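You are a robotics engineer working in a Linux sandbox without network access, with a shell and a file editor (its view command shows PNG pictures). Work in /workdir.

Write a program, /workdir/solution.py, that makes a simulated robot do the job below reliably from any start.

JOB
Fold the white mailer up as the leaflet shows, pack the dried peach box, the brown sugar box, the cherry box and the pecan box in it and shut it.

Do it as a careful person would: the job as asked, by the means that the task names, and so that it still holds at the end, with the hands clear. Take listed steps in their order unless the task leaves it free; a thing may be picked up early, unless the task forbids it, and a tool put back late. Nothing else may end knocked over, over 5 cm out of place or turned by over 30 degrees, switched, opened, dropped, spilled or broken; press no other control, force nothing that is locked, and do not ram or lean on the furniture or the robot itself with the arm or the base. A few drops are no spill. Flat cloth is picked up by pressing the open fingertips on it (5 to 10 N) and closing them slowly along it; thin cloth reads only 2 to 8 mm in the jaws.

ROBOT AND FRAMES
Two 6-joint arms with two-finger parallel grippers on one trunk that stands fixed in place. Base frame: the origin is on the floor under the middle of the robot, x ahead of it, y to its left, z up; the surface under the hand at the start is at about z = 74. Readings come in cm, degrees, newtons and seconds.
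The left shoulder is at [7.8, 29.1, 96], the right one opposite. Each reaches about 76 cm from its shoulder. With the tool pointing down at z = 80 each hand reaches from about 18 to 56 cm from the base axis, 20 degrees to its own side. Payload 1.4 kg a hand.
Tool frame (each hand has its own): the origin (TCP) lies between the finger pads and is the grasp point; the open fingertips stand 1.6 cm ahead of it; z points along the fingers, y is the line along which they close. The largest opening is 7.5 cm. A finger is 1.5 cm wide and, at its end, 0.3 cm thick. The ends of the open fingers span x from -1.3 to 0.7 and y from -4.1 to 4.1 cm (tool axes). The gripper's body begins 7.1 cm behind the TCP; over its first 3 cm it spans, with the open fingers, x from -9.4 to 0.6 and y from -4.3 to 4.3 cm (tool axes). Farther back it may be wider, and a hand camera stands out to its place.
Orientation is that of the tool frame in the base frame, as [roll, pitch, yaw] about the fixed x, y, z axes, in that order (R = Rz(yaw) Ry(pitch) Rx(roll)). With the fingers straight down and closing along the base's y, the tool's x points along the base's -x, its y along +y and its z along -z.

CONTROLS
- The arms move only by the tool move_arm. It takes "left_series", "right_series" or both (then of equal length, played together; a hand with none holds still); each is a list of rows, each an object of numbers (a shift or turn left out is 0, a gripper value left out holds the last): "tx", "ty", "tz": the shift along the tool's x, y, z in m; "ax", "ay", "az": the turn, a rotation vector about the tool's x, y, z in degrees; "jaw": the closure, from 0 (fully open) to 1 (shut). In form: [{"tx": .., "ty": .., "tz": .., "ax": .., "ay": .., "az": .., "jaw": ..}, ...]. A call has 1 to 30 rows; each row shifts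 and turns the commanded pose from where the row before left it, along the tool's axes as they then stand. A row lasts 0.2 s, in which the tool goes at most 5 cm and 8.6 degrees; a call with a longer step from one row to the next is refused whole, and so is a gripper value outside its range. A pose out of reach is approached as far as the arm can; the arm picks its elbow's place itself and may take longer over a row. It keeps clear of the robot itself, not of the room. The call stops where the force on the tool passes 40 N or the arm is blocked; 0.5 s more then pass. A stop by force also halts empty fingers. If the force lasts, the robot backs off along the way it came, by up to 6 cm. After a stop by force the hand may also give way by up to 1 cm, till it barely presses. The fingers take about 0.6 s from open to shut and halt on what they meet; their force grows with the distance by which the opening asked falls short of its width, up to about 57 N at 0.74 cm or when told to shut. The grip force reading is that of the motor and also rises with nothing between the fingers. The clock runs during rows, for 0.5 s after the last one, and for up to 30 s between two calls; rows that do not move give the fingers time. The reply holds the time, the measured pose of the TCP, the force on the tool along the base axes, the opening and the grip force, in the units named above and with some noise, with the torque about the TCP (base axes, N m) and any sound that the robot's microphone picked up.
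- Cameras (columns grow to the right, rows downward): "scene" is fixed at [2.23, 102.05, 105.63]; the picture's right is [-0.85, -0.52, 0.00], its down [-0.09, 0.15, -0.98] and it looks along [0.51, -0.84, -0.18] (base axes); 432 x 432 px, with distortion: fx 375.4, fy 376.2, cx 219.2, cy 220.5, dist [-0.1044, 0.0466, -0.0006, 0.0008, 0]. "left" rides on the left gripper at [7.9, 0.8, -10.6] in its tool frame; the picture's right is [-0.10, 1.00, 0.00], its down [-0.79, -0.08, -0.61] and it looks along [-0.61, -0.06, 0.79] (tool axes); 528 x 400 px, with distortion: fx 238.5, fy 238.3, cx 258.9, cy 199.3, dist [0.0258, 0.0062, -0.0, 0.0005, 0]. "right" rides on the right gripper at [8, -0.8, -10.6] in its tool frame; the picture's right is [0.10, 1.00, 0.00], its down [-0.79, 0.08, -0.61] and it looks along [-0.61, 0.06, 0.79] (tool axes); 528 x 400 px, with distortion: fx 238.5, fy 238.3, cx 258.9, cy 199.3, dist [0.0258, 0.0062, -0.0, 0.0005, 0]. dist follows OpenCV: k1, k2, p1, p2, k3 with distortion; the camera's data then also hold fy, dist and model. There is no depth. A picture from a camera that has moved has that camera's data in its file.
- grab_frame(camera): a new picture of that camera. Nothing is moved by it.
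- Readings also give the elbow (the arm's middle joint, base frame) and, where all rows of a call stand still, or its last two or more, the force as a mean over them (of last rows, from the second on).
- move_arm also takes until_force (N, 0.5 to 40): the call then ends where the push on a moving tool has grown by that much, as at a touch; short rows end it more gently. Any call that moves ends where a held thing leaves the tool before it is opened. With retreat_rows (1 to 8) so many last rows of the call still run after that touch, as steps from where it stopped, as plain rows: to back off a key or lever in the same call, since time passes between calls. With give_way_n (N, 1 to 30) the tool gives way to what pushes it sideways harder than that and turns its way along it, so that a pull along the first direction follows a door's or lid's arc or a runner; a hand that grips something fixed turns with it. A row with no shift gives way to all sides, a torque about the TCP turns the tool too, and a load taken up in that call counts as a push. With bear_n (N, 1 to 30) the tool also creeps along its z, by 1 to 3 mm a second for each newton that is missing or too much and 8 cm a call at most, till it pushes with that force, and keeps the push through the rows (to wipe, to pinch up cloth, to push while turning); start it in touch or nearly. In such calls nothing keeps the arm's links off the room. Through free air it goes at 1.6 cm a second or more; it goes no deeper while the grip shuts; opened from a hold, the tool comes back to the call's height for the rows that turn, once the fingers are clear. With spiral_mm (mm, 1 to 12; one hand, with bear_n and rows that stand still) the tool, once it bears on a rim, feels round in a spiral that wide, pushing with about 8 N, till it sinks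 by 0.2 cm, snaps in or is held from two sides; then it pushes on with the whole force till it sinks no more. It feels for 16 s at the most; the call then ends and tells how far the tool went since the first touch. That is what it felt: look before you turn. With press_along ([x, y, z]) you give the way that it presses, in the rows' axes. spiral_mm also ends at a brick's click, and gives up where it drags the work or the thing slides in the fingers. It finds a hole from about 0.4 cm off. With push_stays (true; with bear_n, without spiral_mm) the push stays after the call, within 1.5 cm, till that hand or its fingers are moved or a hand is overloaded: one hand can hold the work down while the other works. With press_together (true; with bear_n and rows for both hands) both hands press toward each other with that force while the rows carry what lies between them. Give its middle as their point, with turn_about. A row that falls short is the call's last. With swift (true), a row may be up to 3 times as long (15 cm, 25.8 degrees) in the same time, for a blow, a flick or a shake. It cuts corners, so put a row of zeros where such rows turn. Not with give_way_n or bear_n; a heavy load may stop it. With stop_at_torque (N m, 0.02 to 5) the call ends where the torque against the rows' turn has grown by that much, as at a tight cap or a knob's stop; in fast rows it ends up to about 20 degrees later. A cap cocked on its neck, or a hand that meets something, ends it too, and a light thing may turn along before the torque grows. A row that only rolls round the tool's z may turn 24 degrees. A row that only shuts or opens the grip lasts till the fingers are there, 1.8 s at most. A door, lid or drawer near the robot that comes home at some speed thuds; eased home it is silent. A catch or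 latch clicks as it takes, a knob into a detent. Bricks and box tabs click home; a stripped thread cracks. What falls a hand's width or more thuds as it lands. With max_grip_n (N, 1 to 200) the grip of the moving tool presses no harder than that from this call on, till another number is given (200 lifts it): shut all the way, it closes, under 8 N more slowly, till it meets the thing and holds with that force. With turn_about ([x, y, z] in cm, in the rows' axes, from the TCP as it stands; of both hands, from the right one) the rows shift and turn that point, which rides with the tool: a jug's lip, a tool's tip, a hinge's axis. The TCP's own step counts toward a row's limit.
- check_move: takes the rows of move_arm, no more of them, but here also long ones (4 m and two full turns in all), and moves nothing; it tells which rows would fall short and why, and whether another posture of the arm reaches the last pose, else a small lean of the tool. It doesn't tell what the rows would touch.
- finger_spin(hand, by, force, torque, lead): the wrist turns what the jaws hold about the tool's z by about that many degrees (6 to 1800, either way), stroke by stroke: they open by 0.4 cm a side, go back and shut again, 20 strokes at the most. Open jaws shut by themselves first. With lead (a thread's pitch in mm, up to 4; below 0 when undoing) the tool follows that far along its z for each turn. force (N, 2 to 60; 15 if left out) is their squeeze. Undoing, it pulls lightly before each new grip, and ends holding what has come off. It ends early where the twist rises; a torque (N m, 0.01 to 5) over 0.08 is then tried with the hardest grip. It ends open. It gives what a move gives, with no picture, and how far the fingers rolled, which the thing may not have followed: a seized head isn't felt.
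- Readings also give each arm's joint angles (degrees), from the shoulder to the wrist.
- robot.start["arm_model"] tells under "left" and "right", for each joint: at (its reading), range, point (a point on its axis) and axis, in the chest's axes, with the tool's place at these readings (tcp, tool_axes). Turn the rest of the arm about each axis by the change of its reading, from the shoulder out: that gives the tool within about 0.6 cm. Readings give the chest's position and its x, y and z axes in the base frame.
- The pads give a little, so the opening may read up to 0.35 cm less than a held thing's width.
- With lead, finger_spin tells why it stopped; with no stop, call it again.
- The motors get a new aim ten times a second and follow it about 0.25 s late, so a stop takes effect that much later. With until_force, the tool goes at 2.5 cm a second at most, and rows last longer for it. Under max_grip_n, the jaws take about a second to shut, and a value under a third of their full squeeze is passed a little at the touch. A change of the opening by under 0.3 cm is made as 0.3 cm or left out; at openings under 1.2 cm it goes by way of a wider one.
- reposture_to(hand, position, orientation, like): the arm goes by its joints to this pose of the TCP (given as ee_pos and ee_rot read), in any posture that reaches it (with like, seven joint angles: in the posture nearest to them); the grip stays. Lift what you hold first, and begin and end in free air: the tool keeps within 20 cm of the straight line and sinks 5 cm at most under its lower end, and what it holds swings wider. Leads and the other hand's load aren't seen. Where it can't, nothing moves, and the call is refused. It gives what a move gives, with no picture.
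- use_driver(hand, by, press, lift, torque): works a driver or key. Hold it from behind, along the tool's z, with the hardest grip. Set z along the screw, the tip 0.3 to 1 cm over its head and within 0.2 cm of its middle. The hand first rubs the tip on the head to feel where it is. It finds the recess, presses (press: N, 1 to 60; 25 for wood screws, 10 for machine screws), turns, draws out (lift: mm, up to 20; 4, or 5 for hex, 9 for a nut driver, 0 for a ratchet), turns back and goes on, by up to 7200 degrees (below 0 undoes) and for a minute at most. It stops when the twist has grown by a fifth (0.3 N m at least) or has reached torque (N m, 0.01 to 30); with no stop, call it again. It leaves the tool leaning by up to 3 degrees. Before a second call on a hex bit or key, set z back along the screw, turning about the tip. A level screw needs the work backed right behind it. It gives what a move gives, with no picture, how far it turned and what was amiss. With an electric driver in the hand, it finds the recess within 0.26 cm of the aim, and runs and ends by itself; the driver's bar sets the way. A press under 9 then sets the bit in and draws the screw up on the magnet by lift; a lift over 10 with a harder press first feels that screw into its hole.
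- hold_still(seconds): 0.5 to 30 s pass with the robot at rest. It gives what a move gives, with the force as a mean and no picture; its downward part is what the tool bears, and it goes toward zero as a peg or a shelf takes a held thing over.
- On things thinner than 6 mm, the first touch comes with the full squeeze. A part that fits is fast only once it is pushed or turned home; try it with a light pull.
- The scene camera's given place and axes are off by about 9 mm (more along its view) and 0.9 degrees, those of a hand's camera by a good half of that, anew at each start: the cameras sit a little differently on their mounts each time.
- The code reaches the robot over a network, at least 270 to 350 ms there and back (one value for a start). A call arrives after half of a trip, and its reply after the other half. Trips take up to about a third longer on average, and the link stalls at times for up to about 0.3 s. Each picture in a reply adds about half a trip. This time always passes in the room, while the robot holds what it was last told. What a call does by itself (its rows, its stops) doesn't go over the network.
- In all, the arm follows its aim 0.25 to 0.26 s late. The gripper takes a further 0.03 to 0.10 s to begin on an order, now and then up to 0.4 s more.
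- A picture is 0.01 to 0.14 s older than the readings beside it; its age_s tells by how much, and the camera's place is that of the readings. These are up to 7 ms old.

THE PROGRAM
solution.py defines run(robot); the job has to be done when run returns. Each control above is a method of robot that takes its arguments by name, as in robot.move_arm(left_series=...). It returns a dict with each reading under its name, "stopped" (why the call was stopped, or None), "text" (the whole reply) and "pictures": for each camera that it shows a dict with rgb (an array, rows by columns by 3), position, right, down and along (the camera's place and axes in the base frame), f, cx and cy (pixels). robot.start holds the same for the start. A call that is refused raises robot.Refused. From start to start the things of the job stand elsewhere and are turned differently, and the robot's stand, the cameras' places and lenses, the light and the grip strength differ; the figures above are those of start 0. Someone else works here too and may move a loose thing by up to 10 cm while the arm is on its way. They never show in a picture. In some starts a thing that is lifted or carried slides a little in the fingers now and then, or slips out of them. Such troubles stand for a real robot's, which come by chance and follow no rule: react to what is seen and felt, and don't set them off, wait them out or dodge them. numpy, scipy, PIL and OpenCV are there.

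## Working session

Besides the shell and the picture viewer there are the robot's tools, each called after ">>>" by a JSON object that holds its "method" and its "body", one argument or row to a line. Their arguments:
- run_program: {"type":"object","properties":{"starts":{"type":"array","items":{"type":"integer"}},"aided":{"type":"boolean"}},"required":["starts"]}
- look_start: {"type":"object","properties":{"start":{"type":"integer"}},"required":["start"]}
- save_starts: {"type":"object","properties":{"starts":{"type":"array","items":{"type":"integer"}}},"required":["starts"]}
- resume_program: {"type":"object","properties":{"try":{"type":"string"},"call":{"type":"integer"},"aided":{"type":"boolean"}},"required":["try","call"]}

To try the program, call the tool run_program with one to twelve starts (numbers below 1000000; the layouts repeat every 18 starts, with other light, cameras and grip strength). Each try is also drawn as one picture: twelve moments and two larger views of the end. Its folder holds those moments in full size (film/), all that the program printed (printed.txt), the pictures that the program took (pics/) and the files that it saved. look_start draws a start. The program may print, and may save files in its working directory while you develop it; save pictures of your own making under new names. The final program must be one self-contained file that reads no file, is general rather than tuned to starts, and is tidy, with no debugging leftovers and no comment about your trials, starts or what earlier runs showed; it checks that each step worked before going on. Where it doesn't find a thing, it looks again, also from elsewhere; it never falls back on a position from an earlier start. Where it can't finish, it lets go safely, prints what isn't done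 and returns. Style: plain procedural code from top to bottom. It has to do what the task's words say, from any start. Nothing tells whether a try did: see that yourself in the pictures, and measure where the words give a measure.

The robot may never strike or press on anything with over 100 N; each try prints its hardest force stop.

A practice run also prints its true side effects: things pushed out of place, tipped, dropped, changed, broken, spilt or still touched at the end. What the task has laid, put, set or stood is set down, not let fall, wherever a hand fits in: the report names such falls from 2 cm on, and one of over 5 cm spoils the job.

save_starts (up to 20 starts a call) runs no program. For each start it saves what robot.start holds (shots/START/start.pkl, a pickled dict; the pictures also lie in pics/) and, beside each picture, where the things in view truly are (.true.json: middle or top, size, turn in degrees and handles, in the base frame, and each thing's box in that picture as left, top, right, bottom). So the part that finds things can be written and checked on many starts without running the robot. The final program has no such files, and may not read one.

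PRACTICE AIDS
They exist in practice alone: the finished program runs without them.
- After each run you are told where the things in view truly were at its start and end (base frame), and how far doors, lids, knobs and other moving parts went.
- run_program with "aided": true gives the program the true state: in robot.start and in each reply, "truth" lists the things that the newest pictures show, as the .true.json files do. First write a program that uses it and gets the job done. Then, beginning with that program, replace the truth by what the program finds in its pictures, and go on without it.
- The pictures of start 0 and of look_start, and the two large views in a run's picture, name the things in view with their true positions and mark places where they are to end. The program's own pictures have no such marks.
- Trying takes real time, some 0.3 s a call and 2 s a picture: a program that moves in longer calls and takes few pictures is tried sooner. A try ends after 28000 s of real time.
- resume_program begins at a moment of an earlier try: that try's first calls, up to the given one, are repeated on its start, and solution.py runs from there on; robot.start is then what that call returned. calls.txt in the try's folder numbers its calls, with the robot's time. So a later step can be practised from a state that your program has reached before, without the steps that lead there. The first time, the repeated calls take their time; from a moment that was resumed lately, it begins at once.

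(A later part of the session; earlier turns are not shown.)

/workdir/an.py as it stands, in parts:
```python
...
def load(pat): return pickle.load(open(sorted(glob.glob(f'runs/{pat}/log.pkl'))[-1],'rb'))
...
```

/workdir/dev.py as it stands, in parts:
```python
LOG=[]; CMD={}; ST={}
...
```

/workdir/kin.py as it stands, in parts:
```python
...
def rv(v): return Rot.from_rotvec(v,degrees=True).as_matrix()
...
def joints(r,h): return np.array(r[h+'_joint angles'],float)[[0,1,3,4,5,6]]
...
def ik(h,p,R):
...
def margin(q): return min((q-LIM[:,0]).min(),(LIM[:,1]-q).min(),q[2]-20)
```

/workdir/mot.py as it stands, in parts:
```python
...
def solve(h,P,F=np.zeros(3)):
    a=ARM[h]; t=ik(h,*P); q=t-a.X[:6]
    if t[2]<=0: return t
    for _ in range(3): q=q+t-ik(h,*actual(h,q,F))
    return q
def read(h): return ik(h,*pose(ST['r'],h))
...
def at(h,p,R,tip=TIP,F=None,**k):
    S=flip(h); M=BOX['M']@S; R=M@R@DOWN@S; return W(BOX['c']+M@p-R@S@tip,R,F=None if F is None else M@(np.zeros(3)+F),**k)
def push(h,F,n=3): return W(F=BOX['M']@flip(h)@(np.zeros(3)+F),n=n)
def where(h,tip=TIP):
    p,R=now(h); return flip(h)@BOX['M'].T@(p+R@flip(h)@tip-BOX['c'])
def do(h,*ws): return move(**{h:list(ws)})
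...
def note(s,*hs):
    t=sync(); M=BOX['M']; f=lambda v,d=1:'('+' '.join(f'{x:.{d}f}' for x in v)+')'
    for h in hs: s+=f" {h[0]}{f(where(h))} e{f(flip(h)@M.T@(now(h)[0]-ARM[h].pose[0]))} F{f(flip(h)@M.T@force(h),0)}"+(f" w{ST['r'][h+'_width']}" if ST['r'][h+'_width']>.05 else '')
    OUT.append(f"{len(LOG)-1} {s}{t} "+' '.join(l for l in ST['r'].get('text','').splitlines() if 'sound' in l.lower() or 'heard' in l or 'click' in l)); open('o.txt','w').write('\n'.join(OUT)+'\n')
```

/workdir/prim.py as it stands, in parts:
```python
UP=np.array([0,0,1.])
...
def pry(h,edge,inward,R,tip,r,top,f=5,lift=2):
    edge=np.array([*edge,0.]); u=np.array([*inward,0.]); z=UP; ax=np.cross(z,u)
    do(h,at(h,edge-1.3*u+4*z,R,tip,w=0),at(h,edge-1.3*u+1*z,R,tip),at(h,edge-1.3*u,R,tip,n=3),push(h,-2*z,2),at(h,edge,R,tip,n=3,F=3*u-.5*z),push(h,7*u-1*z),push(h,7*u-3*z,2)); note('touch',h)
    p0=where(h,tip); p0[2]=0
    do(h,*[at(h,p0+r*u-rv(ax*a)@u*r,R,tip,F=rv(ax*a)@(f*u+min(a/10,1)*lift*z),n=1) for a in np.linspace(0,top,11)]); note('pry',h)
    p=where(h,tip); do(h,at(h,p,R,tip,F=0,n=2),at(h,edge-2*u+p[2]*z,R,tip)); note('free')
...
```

```bash
cd /workdir && cat dev.py mot.py
```

```text
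LOG=[]; CMD={}; ST={}
def init(robot):
    ST['robot']=robot; ST['r']=robot.start
    for h in SIDE: CMD[h]=pose(robot.start,h)
    rec('start',robot.start)
def rec(kind,r,**k):
    d={a:b for a,b in r.items() if a!='pictures'}; d['pictures']=dict(r.get('pictures',{}))
    LOG.append(dict(kind=kind,r=d,cmd=dict(CMD),**k))
def dump(): pickle.dump(LOG,open('log.pkl','wb'))
def row(a,b,jaw=None):
    t=a[1].T@(b[0]-a[0])/100; w=rvec(a[1].T@b[1])
    d=dict(zip(('tx','ty','tz','ax','ay','az'),map(float,[*t,*w])))
    if jaw is not None: d['jaw']=float(jaw)
    return d
def line(a,b,v=3,w=6,n=None):
    a=(np.array(a[0],float),a[1]); b=(np.array(b[0],float),b[1]); r=rvec(a[1].T@b[1])
    n=n or int(max(1,np.ceil(np.linalg.norm(b[0]-a[0])/v),np.ceil(np.linalg.norm(r)/w)))
    return [(a[0]+(b[0]-a[0])*i/n,a[1]@rv(r*i/n)) for i in range(1,n+1)]
def jline(h,a,b):
    qa,qb=ik(h,*a),ik(h,*b); n=1
    while True:
        P=[a]+[fk(h,qa+(qb-qa)*i/n) for i in range(1,n+1)]
        if all(np.linalg.norm(x[0]-y[0])<3.5 and np.linalg.norm(rvec(x[1].T@y[1]))<7.5 for x,y in zip(P,P[1:])): return P[1:]
        n+=1
def play(paths,jaw={},**kw):
    n=max(map(len,paths.values()))
    paths={h:list(P)+[P[-1]]*(n-len(P)) for h,P in paths.items()}
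    for h,P in paths.items():
        for x in P:
            if margin(ik(h,*x))<0: dump(); raise Exception(f'reach {h} {x[0]} {ik(h,*x)}')
    for i in range(0,n,30):
        a={}
        for h,P in paths.items():
            Q=[CMD[h]]+P[i:i+30]; a[h+'_series']=[row(x,y,jaw.get(h)) for x,y in zip(Q,Q[1:])]; CMD[h]=Q[-1]
        r=ST['r']=ST['robot'].move_arm(**a,**kw); rec('move',r)
        if r['stopped'] or 'out of reach' in r['text']: print(len(LOG)-1,'STOP',r['stopped'],[l for l in r['text'].split('\n') if 'reach' in l]); break
    return r
def go(h,p,R,jaw=None,v=3,w=6,**kw): return play({h:line(CMD[h],(p,R),v,w)},{h:jaw},**kw)
def jgo(h,p,R,jaw=None): return play({h:jline(h,CMD[h],(np.array(p,float),R))},{h:jaw})
def grab(c):
    r=ST['robot'].grab_frame(camera=c); rec('grab',r,cam=c,last=LOG[-1].get('last',LOG[-1]['r'])); return r
def truth(r):
    t=r['truth']; t=t if isinstance(t,list) else t['things']
    return {x['name'].replace('white mailer ',''):x for x in t}
import copy
HANDS=('left','right')
KP=np.array([80,80,80,10,10,10.])
TIP=np.array([0,0,1.6])
class A: pass
ARM={h:A() for h in HANDS}
OUT=[]
def setup(robot,run='003_start2',resume=None):
    init(robot); C=pickle.load(open('/workdir/CAL.pkl','rb'))
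    for h,a in ARM.items():
        a.X,a.mount=C[run,h]; a.lag=np.array([.22,1.2,.85,.85,.9,.8]); a.q=ik(h,*CMD[h]); a.s=np.zeros(6); a.F=np.zeros(3); a.u=a.q.copy()
        a.pose=true_pose(h,a.q,a.s,a.X); a.w=robot.start[h+'_width']; a.trim=np.zeros(6)
    if resume:
        import glob
        e=pickle.load(open(glob.glob(f'/workdir/runs/{resume[0]}*/log.pkl')[0],'rb'))[resume[1]]
        for h in HANDS: ARM[h].__dict__.update(e['arm'][h]); CMD[h]=e['cmd'][h]
        ST['r']=e['r']; ANG.update(e.get('ang',{}))
def load_of(h,q,F):
    p,R,pts,ax=frames(h,q); return np.cross(ax,p+R@TIP-pts)@F/100
def actual(h,q,F):
    a=ARM[h]; return true_pose(h,q-np.r_[.05,a.X[6:10],.6]*load_of(h,q,F),a.s,a.X)
def solve(h,P,F=np.zeros(3)):
    a=ARM[h]; t=ik(h,*P); q=t-a.X[:6]
    if t[2]<=0: return t
    for _ in range(3): q=q+t-ik(h,*actual(h,q,F))
    return q
def read(h): return ik(h,*pose(ST['r'],h))
def force(h):
    a=ARM[h]; q=read(h); t=np.radians(ik(h,*CMD[h])-q-a.lag*a.s)*KP; w=1/(np.radians(a.lag)*KP)
    return np.linalg.lstsq(np.array([load_of(h,q,f) for f in np.eye(3)]).T*w[:,None],t*w,rcond=None)[0]
def now(h): return actual(h,read(h),force(h) if ARM[h].F.any() else np.zeros(3))
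def command(h,P,F):
    a=ARM[h]; q=solve(h,P,F); u=q+np.degrees(load_of(h,q,F)/KP)+a.trim
    a.s=np.clip(a.s+(u-a.u)/.1,-1,1); a.u=u; a.q=q; a.pose=P; a.F=F
    return fk(h,np.clip(u+a.lag*a.s,LIM[:,0]+.5,LIM[:,1]-.5))
def hull(w):
    P=[[x,s*y,z] for s in (1,-1) for x,y,z in ((.6,w/2+.3,1.6),(-.5,w/2+.3,1.6),(-9,w/2+2.4,-5.3),(.6,w/2+2.4,-5.3),(-9.4,4.3,-6.3),(.6,4.3,-6.3),(-9.4,4.3,-8.5),(.6,4.3,-8.5),(-7.2,2.8,-20),(-1.6,2.8,-20),(10.6,2.2,-10),(10.6,2.2,-13))]
    P=np.array(P); t=np.linspace(0,1,5)[:,None,None,None]
    return np.r_[(P[:20,None]*t+P[None,:20]*(1-t)).reshape(-1,3),P[20:]]
def slab(P,w):
    X=hull(w)@P[1].T+P[0]; return np.hypot(np.maximum(X[:,0]-15,0),np.maximum(abs(X[:,2]-84.5)-3,0)).min()
def balls(h,P,w):
    pts=frames(h,ik(h,*P))[2]; t=np.linspace(0,1,9)[:,None]; d=pts[4]-pts[3]; ax=frames(h,ik(h,*P))[3]
    X=np.r_[hull(w)@P[1].T+P[0]]; Y=np.r_[pts[2]+t*(pts[3]-pts[2]),pts[3]+t[::4]*d,pts[4]+SIDE[h]*ax[4]*7*t[::4]]
    return np.r_[X,Y],np.r_[np.zeros(len(X)),np.full(len(Y),3.3)]
def apart(a,b):
    from scipy.spatial.distance import cdist
    return (cdist(a[0],b[0])-a[1][:,None]-b[1]).min()
def W(p=None,R=None,w=None,F=None,v=2.5,n=None): return dict(p=p,R=R,w=w,F=F,v=v,n=n)
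def move(left=None,right=None,**kw):
    S={}
    for h,ws in (('left',left),('right',right)):
        if ws is None: continue
        a=ARM[h]; S[h]=[(CMD[h],a.w)]
        for x in ([ws] if isinstance(ws,dict) else ws):
            P=line(a.pose,(a.pose[0] if x['p'] is None else x['p'],a.pose[1] if x['R'] is None else x['R']),x['v'],5,x['n'])
            F0=a.F; F1=F0 if x['F'] is None else np.zeros(3)+x['F']; w0=a.w; a.w=w0 if x['w'] is None else x['w']
            for i,y in enumerate(P):
                if margin(solve(h,y))<2: print('REACH',len(LOG),h,y[0],solve(h,y))
                f=(i+1)/len(P); S[h].append((command(h,y,F0+(F1-F0)*f),a.w))
    n=max(map(len,S.values())); rows={h:[] for h in S}
    for h in S: S[h]+=[S[h][-1]]*(n-len(S[h]))
    for i in range(1,n):
        k=max(len(line(S[h][i-1][0],S[h][i][0],4.8,8.4)) for h in S)
        for h in S: rows[h]+=[(y,S[h][i][1]) for y in line(S[h][i-1][0],S[h][i][0],n=k)]
    if ST.get('dry'):
        g=[apart(*[balls(k,*(rows[k][i] if k in S else (CMD[k],ARM[k].w))) for k in HANDS]) for i in range(len(rows[h]))]
        if min(g)<2.5: print('ARMS',len(LOG),np.argmin(g),len(g),round(min(g),1))
    for i in range(0,len(rows[h]),30):
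        arg={}
        for h in S:
            arg[h+'_series']=[]
            for y,w in rows[h][i:i+30]:
                if slab(y,w)<1.6: print('SLAB',len(LOG),h,y[0],slab(y,w))
                arg[h+'_series'].append(row(CMD[h],y,np.clip(1-w/7.5,0,1))); CMD[h]=y
        r=ST['r']=ST['robot'].move_arm(**arg,**kw); rec('move',r,want={h:ARM[h].pose for h in HANDS},now={h:now(h) for h in HANDS},tag=ST.get('tag',''),arm={h:copy.deepcopy(ARM[h].__dict__) for h in HANDS},ang=dict(ANG))
        if r['stopped'] or 'out of reach' in r['text']: dump(); raise Exception(f"{r['stopped']} {[l for l in r['text'].splitlines() if 'reach' in l]}")
    return r
def tag(s): ST['tag']=s
AB={'front wall':'F','back wall':'B','lid':'L','tuck flap':'T'}
for s_ in ('left','right'):
    for n_,a_ in (('front ear','fe'),('back ear','be'),('outer wall','O'),('wall top','t'),('inner wall','I'),('lid wing','W')): AB[s_+' '+n_]=s_[0]+a_
ANG={a:0. for a in AB.values()}; BOX={}
def sync():
    T=truth(ST['r']); s=''
    for n,a in AB.items():
        if n in T:
            if abs(T[n]['now']-ANG[a])>.5: s+=f" {a}={T[n]['now']:.0f}"; ANG[a]=T[n]['now']
    if 'white mailer' in T:
        m=T['white mailer']; c=np.array(m['centre'][:2]+[74.]); M=Rz(m['yaw']+90)
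        if not BOX or np.linalg.norm(c-BOX['c'])>.01 or abs(M-BOX['M']).max()>1e-4 or m['tilt']: s+=f" M{m['centre']} {m['yaw']+90:.0f} t{m['tilt']}"
        BOX.update(c=c,M=M)
    return s
def flip(h): return np.diag([1.,SIDE[h],1])
def at(h,p,R,tip=TIP,F=None,**k):
    S=flip(h); M=BOX['M']@S; R=M@R@DOWN@S; return W(BOX['c']+M@p-R@S@tip,R,F=None if F is None else M@(np.zeros(3)+F),**k)
def push(h,F,n=3): return W(F=BOX['M']@flip(h)@(np.zeros(3)+F),n=n)
def where(h,tip=TIP):
    p,R=now(h); return flip(h)@BOX['M'].T@(p+R@flip(h)@tip-BOX['c'])
def do(h,*ws): return move(**{h:list(ws)})
def other(h): return 'left' if h=='right' else 'right'
def note(s,*hs):
    t=sync(); M=BOX['M']; f=lambda v,d=1:'('+' '.join(f'{x:.{d}f}' for x in v)+')'
    for h in hs: s+=f" {h[0]}{f(where(h))} e{f(flip(h)@M.T@(now(h)[0]-ARM[h].pose[0]))} F{f(flip(h)@M.T@force(h),0)}"+(f" w{ST['r'][h+'_width']}" if ST['r'][h+'_width']>.05 else '')
    OUT.append(f"{len(LOG)-1} {s}{t} "+' '.join(l for l in ST['r'].get('text','').splitlines() if 'sound' in l.lower() or 'heard' in l or 'click' in l)); open('o.txt','w').write('\n'.join(OUT)+'\n')
```

```bash
cd /workdir && cat prim.py e12.py e13.py mk.sh o.sh dry.py
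```

```text
UP=np.array([0,0,1.])
def wing(B,L,Wd,psi,s=7.0,d=3.2):
    Q=Ry(-(B+L)); p=np.array([6.15,0,.14])+Ry(-B)@[7.3,0,0]+Q@[s,8.66,0]; Q=Q@Rx(Wd)
    return p+Q@[0,d,0],Q@Rz(-psi)@Rx(-90)
def chain(O,d,r,x=0): return np.array([x,9.83,.14])+Rx(O)@[0,7.3,0]+Rx(O+d/2)@[0,.69,0]+Rx(O+d)@[0,r,-.14]
def rise(h,dz): return W(ARM[h].pose[0]+dz*UP)
def drag(c,yaw):
    R=Rz(-70); P=np.array([-1,19.5,.3])
    move(**{h:[at(h,P+9*UP,R,w=0),at(h,P+UP,R),at(h,P,R,n=3),push(h,-6*UP,4)] for h in SIDE})
    aim=np.array([*c,74.]),Rz(yaw); cc,MM=BOX['c'],BOX['M']
    for it in range(3):
        d=aim[0]-BOX['c']; Q=aim[1]@BOX['M'].T
        if np.linalg.norm(d)<.5 and abs(rvec(Q)[2])<1.5: break
        cc=cc+d; MM=Q@MM; BOX.update(c=cc,M=MM)
        move(**{h:at(h,P,R,n=8,F=flip(h)@MM.T@d/np.linalg.norm(d)*3.5+[0,0,-6]) for h in SIDE}); note('drag')
    move(**{h:[at(h,where(h),R,F=0,n=2),at(h,P+9*UP,R)] for h in SIDE}); note('dragged')
def hold(h,p,R,f=14,lat=(0,0),z=5): do(h,at(h,[*p,z],R,w=0),at(h,[*p,1.3],R),at(h,[*p,.3],R,n=3),push(h,[0,0,-3],3),push(h,[*lat,-f],5))
def unhold(h,z=4): do(h,push(h,0),rise(h,z))
def pry(h,edge,inward,R,tip,r,top,f=5,lift=2):
    edge=np.array([*edge,0.]); u=np.array([*inward,0.]); z=UP; ax=np.cross(z,u)
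    do(h,at(h,edge-1.3*u+4*z,R,tip,w=0),at(h,edge-1.3*u+1*z,R,tip),at(h,edge-1.3*u,R,tip,n=3),push(h,-2*z,2),at(h,edge,R,tip,n=3,F=3*u-.5*z),push(h,7*u-1*z),push(h,7*u-3*z,2)); note('touch',h)
    p0=where(h,tip); p0[2]=0
    do(h,*[at(h,p0+r*u-rv(ax*a)@u*r,R,tip,F=rv(ax*a)@(f*u+min(a/10,1)*lift*z),n=1) for a in np.linspace(0,top,11)]); note('pry',h)
    p=where(h,tip); do(h,at(h,p,R,tip,F=0,n=2),at(h,edge-2*u+p[2]*z,R,tip)); note('free')
def back_wall(h):
    o=other(h)
    hold(o,(15,3),Rx(-30)@Ry(-10))
    R=Ry(-15); do(h,at(h,[20,17,6],R)); grab(h)
    pry(h,(20.3,15.1),(0,-1),R,(.5,-.25,1.6),6.45,45,5,2.5)
    unhold(o); hold(o,(-2.5,0),Ry(-15)@Rx(-30)@Rz(-90),17,(3,-1))
    p,R=wing(0,0,40,5)
    do(h,at(h,p+[0,5,3],R,w=5),at(h,p+[0,4,.4],R),at(h,p+[0,0,.4],R,n=4)); note('scoop',h)
    do(h,at(h,p,R,w=0,n=5)); note('grip',h); grab(h)
    K=[(0,0,40,0,0),(30,5,40,-1.5,1.5),(60,5,30,-2,0),(90,0,20,-2,-3),(105,-15,15,-4,-7),(120,-35,15,-4,-9),(135,-55,15,-3,-10),(149,-75,15,-2,-12),(110,-45,15,0,-2),(80,-28,15,0,0)]
    for a,b in zip(K,K[1:]):
        do(h,*[at(h,*wing(*k[:3],5),F=[k[3],0,k[4]],n=1) for k in np.linspace(a,b,7)[1:]])
        if b[0]==149: note(f'{b}',h)
    do(h,W(w=3,n=3),at(h,*wing(*K[-1][:3],5,d=9))); note('free')
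    unhold(o,9); move(**{h:at(h,[4,18,14],Rx(-30)@Rz(-20)),o:at(o,[-2,19,10],Rz(-70))})
def front_wall(h):
    o=other(h); R=Rx(-22)@Rz(-90); tip=(.4,.25,1.6); Y=2.2
    do(h,at(h,[-14.7,10,9],R))
    hold(o,(2.2,7),Rx(-45)@Rz(-90),17,(-3,0),9); grab(o)
    pry(h,(-13.43,Y),(1,0),R,tip,7.28,38,8,3)
    R=Ry(-12)@R; a0=max(ANG['F'],10); arc=lambda a,r,y:np.array([-6.15,y,.14])+Ry(a)@[-r,0,-.14]; tip=(.3,.55,.3)
    do(h,at(h,arc(a0,8.5,Y),R,tip),at(h,arc(a0,7.28,Y),R,tip,n=2),push(h,[5,0,0]),*[at(h,arc(a,7.28,Y),R,tip,F=Ry(a)@[5,0,min(3,(a-a0)*.3)],n=1) for a in np.linspace(a0,75,12)]); note('stage2',h)
    do(h,at(h,arc(50,7.6,Y),R,tip,F=0,n=3),at(h,arc(25,8.5,Y),R,tip)); note('free')
    Y=6; tip=(.3,.25,1.6); P=lambda a,f,r=5.6:at(h,arc(a,r,Y),Ry(min(0,max(a-110,-18)))@Rx(-25)@Rz(-90),tip,F=Ry(a)@[0,0,f],n=1)
    do(h,at(h,arc(25,8.5,Y),R,tip),P(20,0,7),P(30,1,6.3),*[P(a,3) for a in range(40,136,8)],P(140,7),P(146,11),W(n=2)); note('over',h)
    do(h,P(135,3),*[P(a,0) for a in range(125,50,-12)],at(h,[-11,Y+3,10],R,tip)); note('free')
def ears(h,front=(False,True)):
    for fr in front:
        S=np.diag([1 if fr else -1,1,1.]); A=ANG['F' if fr else 'B'] or 80
        def P(e,f,b=4.3):
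            R=Rx(-12)@Rz(78-.5*max(e,0)) if fr else Ry(-15*np.cos(np.radians(min(e,90))))@Rx(-25)@Rz(70)
            return at(h,S@(np.array([-6.15,9.5,.14])+Ry(A)@(np.array([-3.8,0,0])+Rx(e)@[0,b,-.3])),R,(.5,0,1.6),F=S@Ry(A)@Rx(e)@[0,0,f])
        x=P(-40,0,5.5); do(h,W(x['p']+BOX['M']@flip(h)@[0,5,6],x['R'],w=0),W(x['p']+BOX['M']@flip(h)@[0,4,0]),x); grab(h)
        do(h,*[P(e,min(1.5,max(e,0)/10)) for e in range(-25,146,10)],W(n=1)); note('ear',h)
        do(h,*[P(e,0) for e in range(130,49,-16)]); do(h,rise(h,6),at(h,[-2,18,11],Rx(-15)@Rz(70))); note('free')
def side(h):
    R=Ry(-15); do(h,at(h,[0,27,7],R)); grab(h)
    pry(h,(0,24.88),(0,-1),R,(.5,-.25,1.6),13,35,4,1)
    grab(h); do(h,W(n=1)); note('')
    O,d=ANG[h[0]+'O'],ANG[h[0]+'t']+ANG[h[0]+'I']; R=Rx(-25)@Ry(-15); tip=(0,-.75,-.7); E=chain(O,d,7.06); E[2]=max(E[2],2.6)
    do(h,at(h,E+[0,2,0],R,tip),at(h,E,R,tip,n=2)); note('at',h)
    for O2 in (35,55):
        do(h,*[at(h,chain(o,max(d,25),7.06),R,tip,F=Rx(o)@[0,-2,1.2],n=1) for o in np.linspace(O,O2,6)[1:]]); O=O2; note(f'O{O2}',h)
    K=[(55,25,25),(75,25,25),(92,30,20),(92,60,10),(92,90,0)]
    for a,b in zip(K,K[1:]):
        do(h,*[at(h,chain(o,d,4.8),Rx(-t)@Ry(-15),(.3,-.2,1.6),F=Rx(o+d)@[0,0,1.2 if o<90 else 2.5],n=1) for o,d,t in np.linspace(a,b,5)[1:]]); note(f'{b}',h)
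    grab('scene'); grab(h); R=Ry(-15)
    do(h,*[at(h,chain(92,90,4.8),R,(.3,-w/2-.2,1.6),w=w,n=1) for w in (1.5,2.5,3.5,4.5,5.5,6.5)]); note('open',h)
    for d,w in ((110,6),(130,5),(145,4),(160,2.8),(170,2),(180,0)):
        do(h,at(h,chain(90,d,4.8),R,(.3,-max(w,1)/2,1.6),w=w,F=[0,0,2.5*np.cos(np.radians(90+d))],n=3)); note(f'd{d}',h)
    grab('scene')
    do(h,W(w=3,n=3),rise(h,8)); grab(h); do(h,W(n=1)); note('free')
def run(robot):
    setup(robot); grab('scene'); sync()
    drag((30,4),0); back_wall('left'); drag((40,3),0); front_wall('left'); ears('left'); side('left')
    dump()
def trial(h,edge,inward,R0,w,tilt,r,f,lift,keys,mode):
    edge=np.array([*edge,0.]); u=np.array([*inward,0.]); z=UP; ax=np.cross(z,u); R=rv(-ax*tilt)@R0
    s=np.sign((R0@DOWN)[:,1]@u); tip=np.array([.5,s*(.25 if w==0 else -w/2),1.6])
    do(h,at(h,edge-1*u+2*z,R,tip,w=w),at(h,edge-1*u+1*z,R,tip,n=2),at(h,edge-1*u,R,tip,n=3),push(h,-4*z,3)); a=where(h,tip)
    if mode:
        do(h,at(h,edge,R,tip,n=3,F=2*u-1.5*z),push(h,6*u-1.5*z)); b=where(h,tip)
        do(h,at(h,b*[1,1,0],R,tip,n=2,F=1*u-1.5*z),push(h,1*u-4*z,2)); c=where(h,tip)
        do(h,push(h,f*u-4*z,3))
    else:
        do(h,at(h,edge,R,tip,n=3,F=3*u-4*z),push(h,10*u-4*z,6)); b=c=where(h,tip)
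        do(h,at(h,b*[1,1,0],R,tip,n=2,F=f*u-4*z))
    d=where(h,tip); p0=d*[1,1,0]
    do(h,*[at(h,p0+r*u-rv(ax*t)@u*r,R,tip,F=rv(ax*t)@(f*u+min(t/10,1)*lift*z),n=1) for t in np.linspace(0,11,6)]); sync(); e=where(h,tip)
    OUT.append(f"{keys[0]} w{w} t{tilt} f{f} m{mode} "+' '.join(f"({(p-edge)@u:.1f} {p[2]:.2f})" for p in (a,b,c,d,e))+f" -> {sum(ANG[k] for k in keys):.0f}")
    do(h,at(h,e,R,tip,F=0,n=2),at(h,edge-1.5*u+1.5*z,R,tip)); open('o.txt','w').write(chr(10).join(OUT))
def run(robot):
    setup(robot); grab('scene'); sync(); h='left'; drag((43,1),-8)
    do(h,at(h,[-14.7,10,9],Rz(-90)))
    hold('right',(4,1),Rx(-35),17,(-3,-2),9); grab(h)
    for mode in (0,1):
      for w,t in ((0,0),(0,12),(5,8),(5,18)):
        for f in (3,6): trial(h,(-13.43,4),(1,0),Rx(-15)@Rz(-90),w,t,7.28,f,2.5,['F'],mode)
    do(h,rise(h,5),at(h,[0,27,7],Ry(-15))); grab(h)
    for mode in (0,1):
      for w,t in ((0,0),(0,12),(5,8),(5,18)):
        for f in (1.5,3): trial(h,(0,24.88),(0,-1),Ry(-15),w,t,15,f,.7,['lO','lt','lI'],mode)
    note(''); dump()
cat kin.py model.py dev.py mot.py prim.py $1 > solution.py; python3 dry.py
cat $(ls -d /workdir/runs/* | tail -1)/o.txt
import pickle,sys,runpy,numpy as np
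from scipy.spatial.transform import Rotation as Rot
g=runpy.run_path('solution.py'); G=g['run'].__globals__
class R:
    class Refused(Exception): pass
    def __init__(s):
        s.start=pickle.load(open('runs/003_start2/log.pkl','rb'))[0]['r']
    def reply(s,**k):
        d=dict(s.start); import copy; d["truth"]=[] if G["BOX"] else d["truth"]
        for h,a in G['ARM'].items():
            p,Q=G['fk'](h,a.q); d[h+'_ee_pos']=list(p); d[h+'_ee_rot']=list(Rot.from_matrix(Q).as_euler('xyz',degrees=True))
        return d
    def __getattr__(s,n): return s.reply
G['ST']['dry']=1; G['dump']=lambda:0; g['run'](R()); print('dry ok',len(G['LOG']))
```

```bash
cd /workdir && python3 - <<'E'
s=open('prim.py').read()
a=s.index('def pry('); b=s.index('def back_wall')
s=s[:a]+'''def pry(h,edge,inward,R,tip,r,top,f=5,lift=2):
    edge=np.array([*edge,0.]); u=np.array([*inward,0.]); z=UP; ax=np.cross(z,u)
    do(h,at(h,edge-u+4*z,R,tip,w=0),at(h,edge-u+z,R,tip),at(h,edge-u,R,tip,n=3),push(h,-4*z,3),at(h,edge,R,tip,n=3,F=2*u-1.5*z),push(h,6*u-1.5*z)); note('touch',h)
    do(h,at(h,where(h,tip)*[1,1,0],R,tip,n=2,F=u-1.5*z),push(h,u-4*z,2),push(h,f*u-4*z,3)); note('load',h)
    p0=where(h,tip)*[1,1,0]
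    do(h,*[at(h,p0+r*u-rv(ax*a)@u*r,R,tip,F=rv(ax*a)@(f*u+min(a/10,1)*lift*z),n=1) for a in np.r_[0:10:2.5,np.linspace(10,top,8)]]); note('pry',h)
    p=where(h,tip); do(h,at(h,p,R,tip,F=0,n=2),at(h,edge-2*u+p[2]*z,R,tip)); note('free')
'''+s[b:]
open('prim.py','w').write(s)
E
sh mk.sh e12.py
```

```text
dry ok 83
```

View /workdir/start0/pics/000_scene.png

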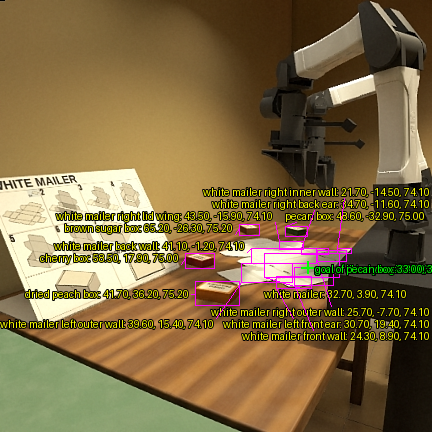

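>>> {"method": "run_program", "body": {
  "starts": [2],
  "aided": true
}}

```text
start 2: the program crashed; ended at 73 s after 28 calls; force stops 0; side effects: gift is still touched; gift left dust is still touched; picture: runs/026_start2/film.png
truly, at the start (base frame, cm): white mailer middle [39.0, 1.5, 74.1], turned -98.0 degrees; dried peach box middle [56.1, 38.4, 75.2], turned -106.0 degrees; white mailer inside top [39.4, 1.5, 74.3], turned -98.0 degrees; brown sugar box middle [49.1, -33.2, 75.2], turned 78.0 degrees; cherry box middle [35.1, 34.0, 75.0], turned 117.0 degrees; pecan box middle [29.1, -28.4, 75.0], turned 1.0 degrees; white mailer left front ear middle [31.1, 15.0, 74.1], turned to -0.0 degrees (shut 90.0, open 0.0); white mailer right front ear middle [27.8, -9.3, 74.1], turned to -0.0 degrees (shut 90.0, open 0.0); white mailer left outer wall middle [40.9, 14.9, 74.1], turned to 0.0 degrees (shut 90.0, open 0.0); white mailer left wall top middle [41.4, 18.8, 74.1], turned to 0.0 degrees (shut 90.0, open 0.0); white mailer front wall middle [29.4, 2.8, 74.1], turned to 0.0 degrees (shut 90.0, open 0.0); white mailer left inner wall middle [41.9, 22.7, 74.1], turned to 0.0 degrees (shut 90.0, open 0.0); white mailer right outer wall middle [37.2, -11.9, 74.1], turned to -0.0 degrees (shut 90.0, open 0.0); white mailer right wall top middle [36.7, -15.8, 74.1], turned to 0.0 degrees (shut 90.0, open 0.0); white mailer right inner wall middle [36.2, -19.7, 74.1], turned to 0.0 degrees (shut 90.0, open 0.0); white mailer left back ear middle [50.3, 12.4, 74.1], turned to 0.0 degrees (shut 90.0, open 0.0)
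truly, at the end (base frame, cm): white mailer middle [30.1, 4.4, 74.1], turned -91.0 degrees; dried peach box middle [56.1, 38.4, 75.2], turned -106.0 degrees; white mailer inside top [30.5, 4.4, 74.3], turned -91.0 degrees; brown sugar box middle [49.1, -33.2, 75.2], turned 78.0 degrees; cherry box middle [35.1, 34.0, 75.0], turned 117.0 degrees; white mailer left lid wing middle [42.1, 15.5, 86.0], turned to 15.4 degrees (shut 90.0, open 0.0); white mailer front wall middle [20.3, 4.5, 74.2], turned to 0.0 degrees (shut 90.0, open 0.0); white mailer back wall middle [37.3, 4.3, 77.7], turned to 73.4 degrees (shut 90.0, open 0.0); white mailer left back ear middle [37.7, 16.5, 77.4], turned to -6.2 degrees (shut 90.0, open 0.0); white mailer right outer wall middle [29.9, -9.1, 74.2], turned to 0.0 degrees (shut 90.0, open 0.0); white mailer right front ear middle [20.3, -7.8, 74.2], turned to 0.0 degrees (shut 90.0, open 0.0); white mailer lid middle [42.4, 4.2, 85.5], turned to -26.3 degrees (shut 90.0, open 0.0); white mailer right back ear middle [37.4, -8.0, 77.4], turned to -6.2 degrees (shut 90.0, open 0.0); white mailer left outer wall middle [30.3, 17.9, 74.2], turned to 0.0 degrees (shut 90.0, open 0.0); white mailer left front ear middle [20.6, 16.8, 74.2], turned to 0.0 degrees (shut 90.0, open 0.0); white mailer tuck flap middle [48.7, 4.1, 92.4], turned to 0.6 degrees (shut 90.0, open 0.0)
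truly, parts that move: white mailer left front ear turns from 90 (shut) to 0 (open) degrees: -0 at the start, -0 to -0 on the way, 0 at the end; white mailer right front ear turns from 90 (shut) to 0 (open) degrees: -0 at the start, -0 to -0 on the way, 0 at the end; white mailer left outer wall turns from 90 (shut) to 0 (open) degrees: 0 at the start, 0 to 0 on the way, 0 at the end; white mailer left wall top turns from 90 (shut) to 0 (open) degrees: 0 at the start, 0 to 0 on the way, -0 at the end; white mailer front wall turns from 90 (shut) to 0 (open) degrees: 0 at the start, 0 to 0 on the way, 0 at the end; white mailer left inner wall turns from 90 (shut) to 0 (open) degrees: 0 at the start, 0 to 0.1 on the way, 0.1 at the end; white mailer right outer wall turns from 90 (shut) to 0 (open) degrees: -0 at the start, -0 to -0 on the way, 0 at the end; white mailer right wall top turns from 90 (shut) to 0 (open) degrees: 0 at the start, -0.1 to 0 on the way, -0.1 at the end
Traceback (most recent call last):
  File "solution.py", line 285, in run
    drag((30,4),0); back_wall('left'); drag((40,3),0); front_wall('left'); ears('left'); side('left')
                    ~~~~~~~~~^^^^^^^^
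  File "solution.py", line 244, in back_wall
    do(h,W(w=3,n=3),at(h,*wing(*K[-1][:3],5,d=9))); note('free')
    ~~^^^^^^^^^^^^^^^^^^^^^^^^^^^^^^^^^^^^^^^^^^^^
  File "solution.py", line 200, in do
    def do(h,*ws): return move(**{h:list(ws)})
                          ~~~~^^^^^^^^^^^^^^^^
  File "solution.py", line 177, in move
    if r['stopped'] or 'out of reach' in r['text']: dump(); raise Exception(f"{r['stopped']} {[l for l in r['text'].splitlines() if 'reach' in l]}")
                                                            ^^^^^^^^^^^^^^^^^^^^^^^^^^^^^^^^^^^^^^^^^^^^^^^^^^^^^^^^^^^^^^^^^^^^^^^^^^^^^^^^^^^^^^^^
Exception: None ["left hand out of reach, approached as far as the arm can: row 1 (row 1: the arm can't take that pose from this posture; short by 0.0 cm and 3.0 degrees)"]
```

```bash
cd /workdir && sh o.sh
```

```text
3 drag M[31.6, 4.0, 74.2] -3 t0 
4 drag M[29.8, 4.0, 74.2] -1 t0 
5 dragged 
9 touch l(20.6 15.4 0.3) e(-0.2 0.0 0.1) F(0 -6 -1) 
10 load l(20.4 15.4 0.2) e(-0.2 -0.0 0.0) F(0 -5 -5) 
11 pry l(20.5 13.7 4.5) e(0.0 0.3 -0.2) F(-0 -6 -1) lW=42 
12 free lW=17 
16 scoop l(19.8 10.8 2.2) e(-0.3 0.1 -0.4) F(-0 0 1) w4.97 lW=19 M[30.1, 4.4, 74.1] -1 t0 
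17 grip l(20.0 10.9 2.1) e(-0.4 -0.3 -0.1) F(0 1 1) w0.2 B=1 L=-2 lW=40 M[30.1, 4.3, 74.1] -1 t0 
25 (149, -75, 15, -2, -12) l(1.2 11.5 11.2) e(0.2 -0.1 0.4) F(-2 1 -12) w0.2 B=143 L=-67 lbe=-17 lW=14 rbe=-17 M[30.1, 4.4, 74.1] -1 t0 
```

```bash
cd /workdir && cat > q.py <<'E'
import sys,glob,pickle
from kin import *
L=pickle.load(open(glob.glob(f'runs/{sys.argv[1]}*/log.pkl')[0],'rb'))
h=sys.argv[2]
for i in range(int(sys.argv[3]),min(len(L),int(sys.argv[4]))):
    e=L[i]
    if e['kind']=='move': print(i,joints(e['r'],h),ik(h,*e['cmd'][h]).round(1),e['r'][h+'_wrist_force'])
E
python3 q.py 026 left 15 30
```

```text
15 [11.1 43.9 85.9 34.6 91.8  8.7] [11.1 42.3 86.1 34.2 91.   8.1] [7.3, -1.9, -1.8]
16 [ 1.9 72.7 51.3 61.9 39.6 -5.4] [ 2.1 71.6 50.9 61.7 38.2 -4.8] [11.0, 1.8, -2.6]
17 [ 1.6 74.2 48.5 63.9 39.5 -6.2] [ 1.  75.8 46.6 65.  39.5 -7.3] [-13.8, -3.4, 1.7]
19 [  1.8  33.2 108.4  10.5  38.7  -6.2] [  2.1  30.8 110.1   9.5  36.9  -4.7] [6.8, 2.6, -4.4]
20 [ -1.7  15.6 141.1 -28.7  28.2 -13. ] [ -2.3  14.3 142.6 -29.   24.6 -14.1] [6.1, -1.8, -3.7]
21 [ -6.5  16.3 161.7 -65.7  13.3 -23.4] [ -7.   17.2 162.6 -62.3  10.8 -24.1] [3.6, -0.6, 4.5]
22 [ -7.6  11.1 157.5 -38.3   8.9 -42.8] [ -8.2  10.9 158.5 -30.8   9.  -42.3] [5.3, -5.3, -2.2]
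23 [ -7.8   9.5 155.6 -24.6   8.9 -51.2] [ -8.5  10.6 157.7 -17.8  13.8 -47.7] [4.7, -4.3, 2.7]
24 [ -8.4  11.7 154.2 -16.8   8.  -54. ] [ -8.7  14.2 156.2 -10.6  17.3 -52. ] [-0.4, -0.9, 12.4]
25 [ -8.3  15.5 152.1 -10.    9.4 -55. ] [ -8.4  18.5 153.5  -5.8  21.7 -54.5] [-1.6, -2.8, 15.6]
26 [ -6.4  17.8 136.    5.2  10.5 -48.1] [ -6.5  18.8 135.4   7.5  11.8 -46. ] [-3.3, -3.8, 2.1]
27 [ -4.8  30.2 115.8  21.5  12.5 -42.5] [ -5.   31.1 114.5  23.3  11.5 -41. ] [-5.3, -2.7, 1.0]
28 [ -4.8  30.3 115.7  21.7  12.6 -42.6] [-14.9  38.4 100.9  67.1  14.9 -80.9] [0.2, 0.2, 0.0]
```

View /workdir/runs/026_start2/film.png

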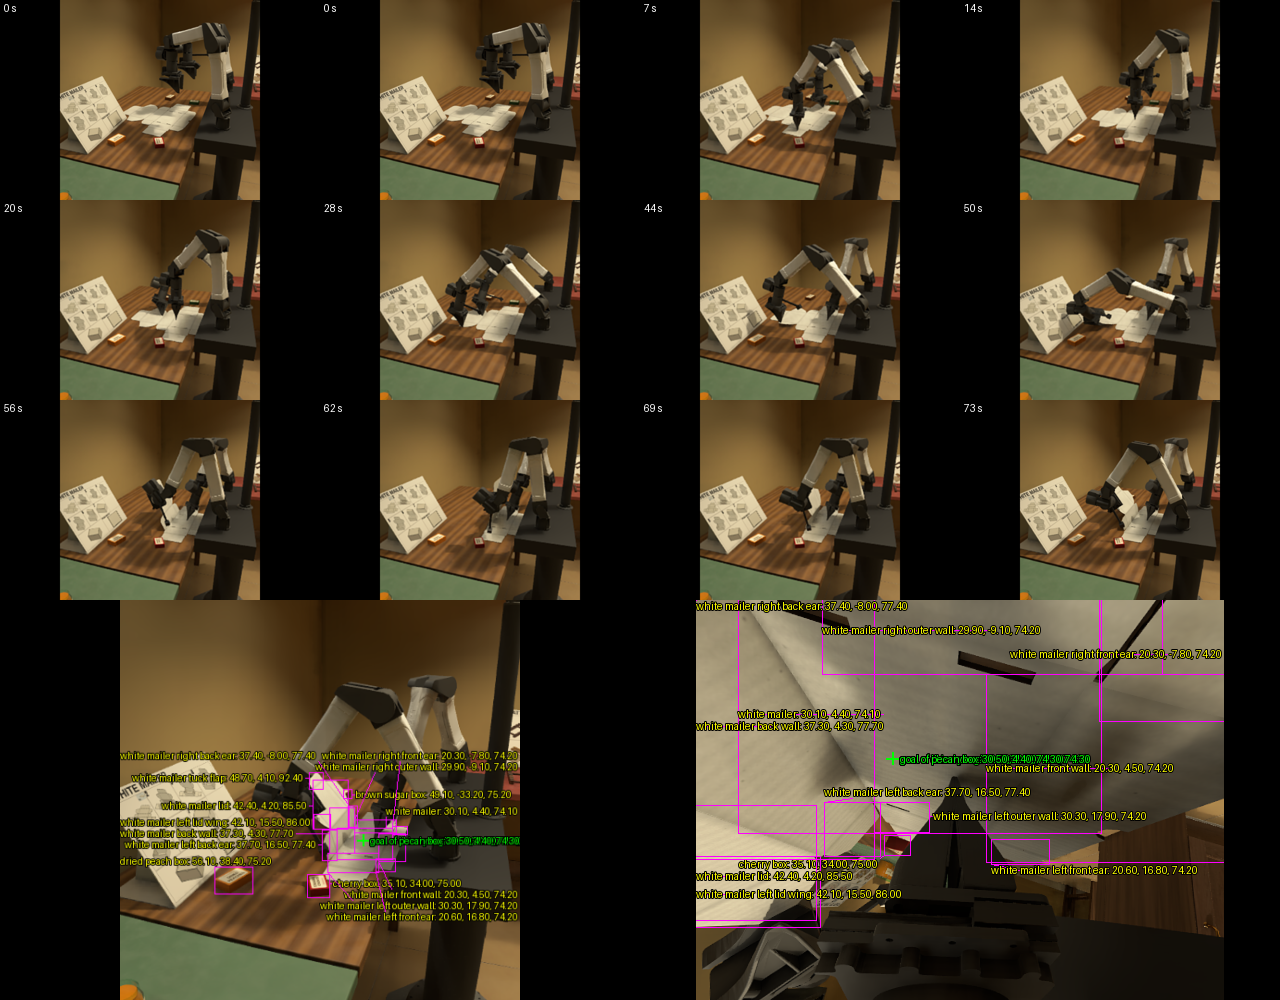

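```bash
cd /workdir && python3 - <<'E'
import pickle
L=pickle.load(open('runs/026_start2/log.pkl','rb'))
print(L[28]['r']['text'][:1500]); print(L[28]['r'].keys())
E
```

```text
t: 72.5
left_ee_pos: [41.01, 17.34, 87.58]
left_ee_rot: [-110.9, 53.4, 170.6]
left_wrist_force: [0.2, 0.2, 0.0]
left_wrist_torque: [0.0, 0.0, 0.01]
left_width: 3.0
left_gripper_force: 0.1
left_joint angles: [-4.8, 30.3, 0.0, 115.7, 21.7, 12.6, -42.6]
left_elbow: [21.28, 31.31, 118.81]
left hand out of reach, approached as far as the arm can: row 1 (row 1: the arm can't take that pose from this posture; short by 0.0 cm and 3.0 degrees)
right_ee_pos: [25.87, 3.61, 76.01]
right_ee_rot: [-164.8, 31.6, -88.0]
right_wrist_force: [-4.3, -2.5, 23.9]
right_wrist_torque: [-0.1, 0.07, 0.08]
right_width: 0.0
right_gripper_force: 39.4
right_joint angles: [61.5, 28.8, 0.0, 131.6, -15.1, 88.2, -25.6]
right_elbow: [13.0, -17.09, 119.1]
left joints allow a turn about the tool's z of: [70.0, -170.0]
chest position: [-0.02, -0.01, 96.02]
chest axes: [[1.0, 0.0, 0.0003], [0.0, 1.0, 0.0001], [-0.0003, -0.0001, 1.0]]
dict_keys(['stopped', 'text', 't', 'left_ee_pos', 'left_ee_rot', 'left_wrist_force', 'left_wrist_torque', 'left_width', 'left_gripper_force', 'left_joint angles', 'left_elbow', 'left hand out of reach, approached as far as the arm can', 'right_ee_pos', 'right_ee_rot', 'right_wrist_force', 'right_wrist_torque', 'right_width', 'right_gripper_force', 'right_joint angles', 'right_elbow', "left joints allow a turn about the tool's z of", 'chest position', 'chest axes', 'truth', 'pictures'])
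```

```bash
cd /workdir && python3 - <<'E'
s=open('mot.py').read()
s=s.replace("if margin(solve(h,y))<2: print('REACH',len(LOG),h,y[0],solve(h,y))","if margin(solve(h,y))<2 or solve(h,y)[4]<17: print('REACH',len(LOG),h,y[0],solve(h,y))")
open('mot.py','w').write(s)
E
for c in "30,0" "30,-3" "31,-5"; do sed "s/drag((30,4)/drag(($c)/; s/drag((40,3)/drag((40,0)/" e12.py > e14.py; echo $c; sh mk.sh e14.py | cut -c1-150 | awk 'NR<6 || /dry/'; done
```

```text
30,0
REACH 25 left [32.05 13.29 86.37] [  2.28  16.46 158.95 -53.86  16.97 -14.03]
REACH 25 left [32.84 13.29 86.89] [  2.18  15.3  156.22 -48.47  16.84 -14.08]
REACH 25 left [33.7  13.29 87.35] [  2.08  14.85 153.31 -43.58  16.71 -14.15]
REACH 25 left [34.6  13.29 87.72] [  1.98  15.   150.25 -39.15  16.59 -14.24]
REACH 25 left [35.55 13.29 87.99] [  1.89  15.66 147.07 -35.11  16.47 -14.34]
dry ok 83
30,-3
REACH 20 left [34.51 10.16 88.58] [ 11.31  21.3  162.95 -86.55  31.2   -9.11]
REACH 21 left [34.26 10.19 88.57] [ 11.07  21.15 163.05 -86.2   30.15  -9.46]
REACH 27 left [40.05 14.03 88.34] [  0.25  23.72 127.22  -6.97  15.06 -17.83]
REACH 27 left [39.65 15.89 88.64] [ -2.94  23.4  124.61   6.3   13.48 -28.43]
dry ok 83
31,-5
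REACH 27 left [40.65 13.89 88.64] [  0.46  24.15 125.66  -6.45  15.19 -17.2 ]
dry ok 83
```

```bash
cd /workdir && sed -i 's/(105,-15,15,-4,-7),(120,-35,15,-4,-9),(135,-55,15,-3,-10),(149,-75,15,-2,-12),(110,-45,15,0,-2),(80,-28,15,0,0)/(105,-15,20,-4,-7),(120,-35,20,-4,-9),(135,-55,20,-3,-10),(149,-75,20,-2,-12),(110,-45,25,0,-2),(80,-28,30,0,0)/' prim.py; sed "s/drag((30,4)/drag((31,-1)/; s/drag((40,3)/drag((40,0)/" e12.py > e14.py; sh mk.sh e14.py | cut -c1-150
```

```text
REACH 21 left [33.62 12.16 88.33] [  6.82  20.74 165.63 -86.9   26.56 -10.69]
REACH 22 left [33.42 12.16 88.26] [  6.85  20.25 165.86 -86.1   26.58 -10.46]
dry ok 83
```

```bash
cd /workdir && sed "s/drag((30,4)/drag((32,-1)/; s/drag((40,3)/drag((40,0)/" e12.py > e14.py; sh mk.sh e14.py | cut -c1-150
```

```text
dry ok 83
```

>>> {"method": "run_program", "body": {
  "starts": [2],
  "aided": true
}}

```text
start 2: the program crashed; ended at 115 s after 41 calls; force stops 1, the hardest at 40 N; side effects: gift is still touched; picture: runs/027_start2/film.png
truly, at the start (base frame, cm): white mailer middle [39.0, 1.5, 74.1], turned -98.0 degrees; dried peach box middle [56.1, 38.4, 75.2], turned -106.0 degrees; white mailer inside top [39.4, 1.5, 74.3], turned -98.0 degrees; brown sugar box middle [49.1, -33.2, 75.2], turned 78.0 degrees; cherry box middle [35.1, 34.0, 75.0], turned 117.0 degrees; pecan box middle [29.1, -28.4, 75.0], turned 1.0 degrees; white mailer left front ear middle [31.1, 15.0, 74.1], turned to -0.0 degrees (shut 90.0, open 0.0); white mailer right front ear middle [27.8, -9.3, 74.1], turned to -0.0 degrees (shut 90.0, open 0.0); white mailer left outer wall middle [40.9, 14.9, 74.1], turned to 0.0 degrees (shut 90.0, open 0.0); white mailer left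 wall top middle [41.4, 18.8, 74.1], turned to 0.0 degrees (shut 90.0, open 0.0); white mailer front wall middle [29.4, 2.8, 74.1], turned to 0.0 degrees (shut 90.0, open 0.0); white mailer left inner wall middle [41.9, 22.7, 74.1], turned to 0.0 degrees (shut 90.0, open 0.0); white mailer right outer wall middle [37.2, -11.9, 74.1], turned to -0.0 degrees (shut 90.0, open 0.0); white mailer right wall top middle [36.7, -15.8, 74.1], turned to 0.0 degrees (shut 90.0, open 0.0); white mailer right inner wall middle [36.2, -19.7, 74.1], turned to 0.0 degrees (shut 90.0, open 0.0); white mailer left back ear middle [50.3, 12.4, 74.1], turned to 0.0 degrees (shut 90.0, open 0.0)
truly, at the end (base frame, cm): white mailer middle [41.1, 0.2, 74.1], turned -95.0 degrees; dried peach box middle [56.1, 38.4, 75.2], turned -106.0 degrees; white mailer inside top [41.5, 0.2, 74.3], turned -95.0 degrees; brown sugar box middle [49.1, -33.2, 75.2], turned 78.0 degrees; cherry box middle [35.1, 34.0, 75.0], turned 117.0 degrees; white mailer right outer wall middle [39.9, -13.2, 74.2], turned to 0.0 degrees (shut 90.0, open 0.0); white mailer front wall middle [31.4, 1.1, 74.2], turned to 0.0 degrees (shut 90.0, open 0.0); white mailer right back ear middle [49.6, -12.8, 74.2], turned to 0.0 degrees (shut 90.0, open 0.0); white mailer right wall top middle [39.5, -17.2, 74.2], turned to -0.0 degrees (shut 90.0, open 0.0); white mailer left front ear middle [32.6, 13.3, 74.2], turned to 0.0 degrees (shut 90.0, open 0.0); white mailer back wall middle [50.9, -0.7, 74.2], turned to 0.0 degrees (shut 90.0, open 0.0); white mailer right front ear middle [30.3, -11.1, 74.2], turned to 0.0 degrees (shut 90.0, open 0.0); white mailer right inner wall middle [39.1, -21.1, 74.2], turned to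 0.0 degrees (shut 90.0, open 0.0); white mailer right lid wing middle [59.4, -12.9, 74.2], turned to 0.1 degrees (shut 90.0, open 0.0); white mailer left outer wall middle [42.3, 13.7, 74.2], turned to 0.0 degrees (shut 90.0, open 0.0); white mailer lid middle [60.5, -1.5, 74.2], turned to -0.0 degrees (shut 90.0, open 0.0)
truly, parts that move: white mailer left front ear turns from 90 (shut) to 0 (open) degrees: -0 at the start, -0 to -0 on the way, 0 at the end; white mailer right front ear turns from 90 (shut) to 0 (open) degrees: -0 at the start, -0 to -0 on the way, 0 at the end; white mailer left outer wall turns from 90 (shut) to 0 (open) degrees: 0 at the start, 0 to 0 on the way, 0 at the end; white mailer left wall top turns from 90 (shut) to 0 (open) degrees: 0 at the start, -0.1 to 0 on the way, -0 at the end; white mailer front wall turns from 90 (shut) to 0 (open) degrees: 0 at the start, 0 to 0 on the way, 0 at the end; white mailer left inner wall turns from 90 (shut) to 0 (open) degrees: 0 at the start, 0 to 0.1 on the way, 0.1 at the end; white mailer right outer wall turns from 90 (shut) to 0 (open) degrees: -0 at the start, -0 to -0 on the way, 0 at the end; white mailer right wall top turns from 90 (shut) to 0 (open) degrees: 0 at the start, -0.1 to 0 on the way, -0 at the end
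REACH 12 left [52.04  0.53 80.49] [32.66 80.09 -1.12 73.44 98.03 31.76]
REACH 17 left [53.3  10.8  77.38] [ 7.44 90.9  -3.84 76.39 39.83  2.82]
REACH 17 left [53.6  10.62 77.3 ] [ 7.64 90.98 -7.95 76.79 39.83  2.19]
REACH 17 left [53.91 10.44 77.22] [  7.83  91.06 -12.11  77.2   39.85   1.55]
Traceback (most recent call last):
  File "solution.py", line 285, in run
    drag((32,-1),0); back_wall('left'); drag((40,0),0); front_wall('left'); ears('left'); side('left')
                                                        ~~~~~~~~~~^^^^^^^^
  File "solution.py", line 252, in front_wall
    do(h,at(h,arc(a0,8.5,Y),R,tip),at(h,arc(a0,7.28,Y),R,tip,n=2),push(h,[5,0,0]),*[at(h,arc(a,7.28,Y),R,tip,F=Ry(a)@[5,0,min(3,(a-a0)*.3)],n=1) for a in np.linspace(a0,75,12)]); note('stage2',h)
    ~~^^^^^^^^^^^^^^^^^^^^^^^^^^^^^^^^^^^^^^^^^^^^^^^^^^^^^^^^^^^^^^^^^^^^^^^^^^^^^^^^^^^^^^^^^^^^^^^^^^^^^^^^^^^^^^^^^^^^^^^^^^^^^^^^^^^^^^^^^^^^^^^^^^^^^^^^^^^^^^^^^^^^^^^^^^^
  File "solution.py", line 200, in do
    def do(h,*ws): return move(**{h:list(ws)})
                          ~~~~^^^^^^^^^^^^^^^^
  File "solution.py", line 177, in move
    if r['stopped'] or 'out of reach' in r['text']: dump(); raise Exception(f"{r['stopped']} {[l for l in r['text'].splitlines() if 'reach' in l]}")
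                                                            ^^^^^^^^^^^^^^^^^^^^^^^^^^^^^^^^^^^^^^^^^^^^^^^^^^^^^^^^^^^^^^^^^^^^^^^^^^^^^^^^^^^^^^^^
Exception: stopped in row 5 (left hand): the force on the tool passed its limit at 40 N (the readings are from after the stop); the commanded pose is now the measured one []
```

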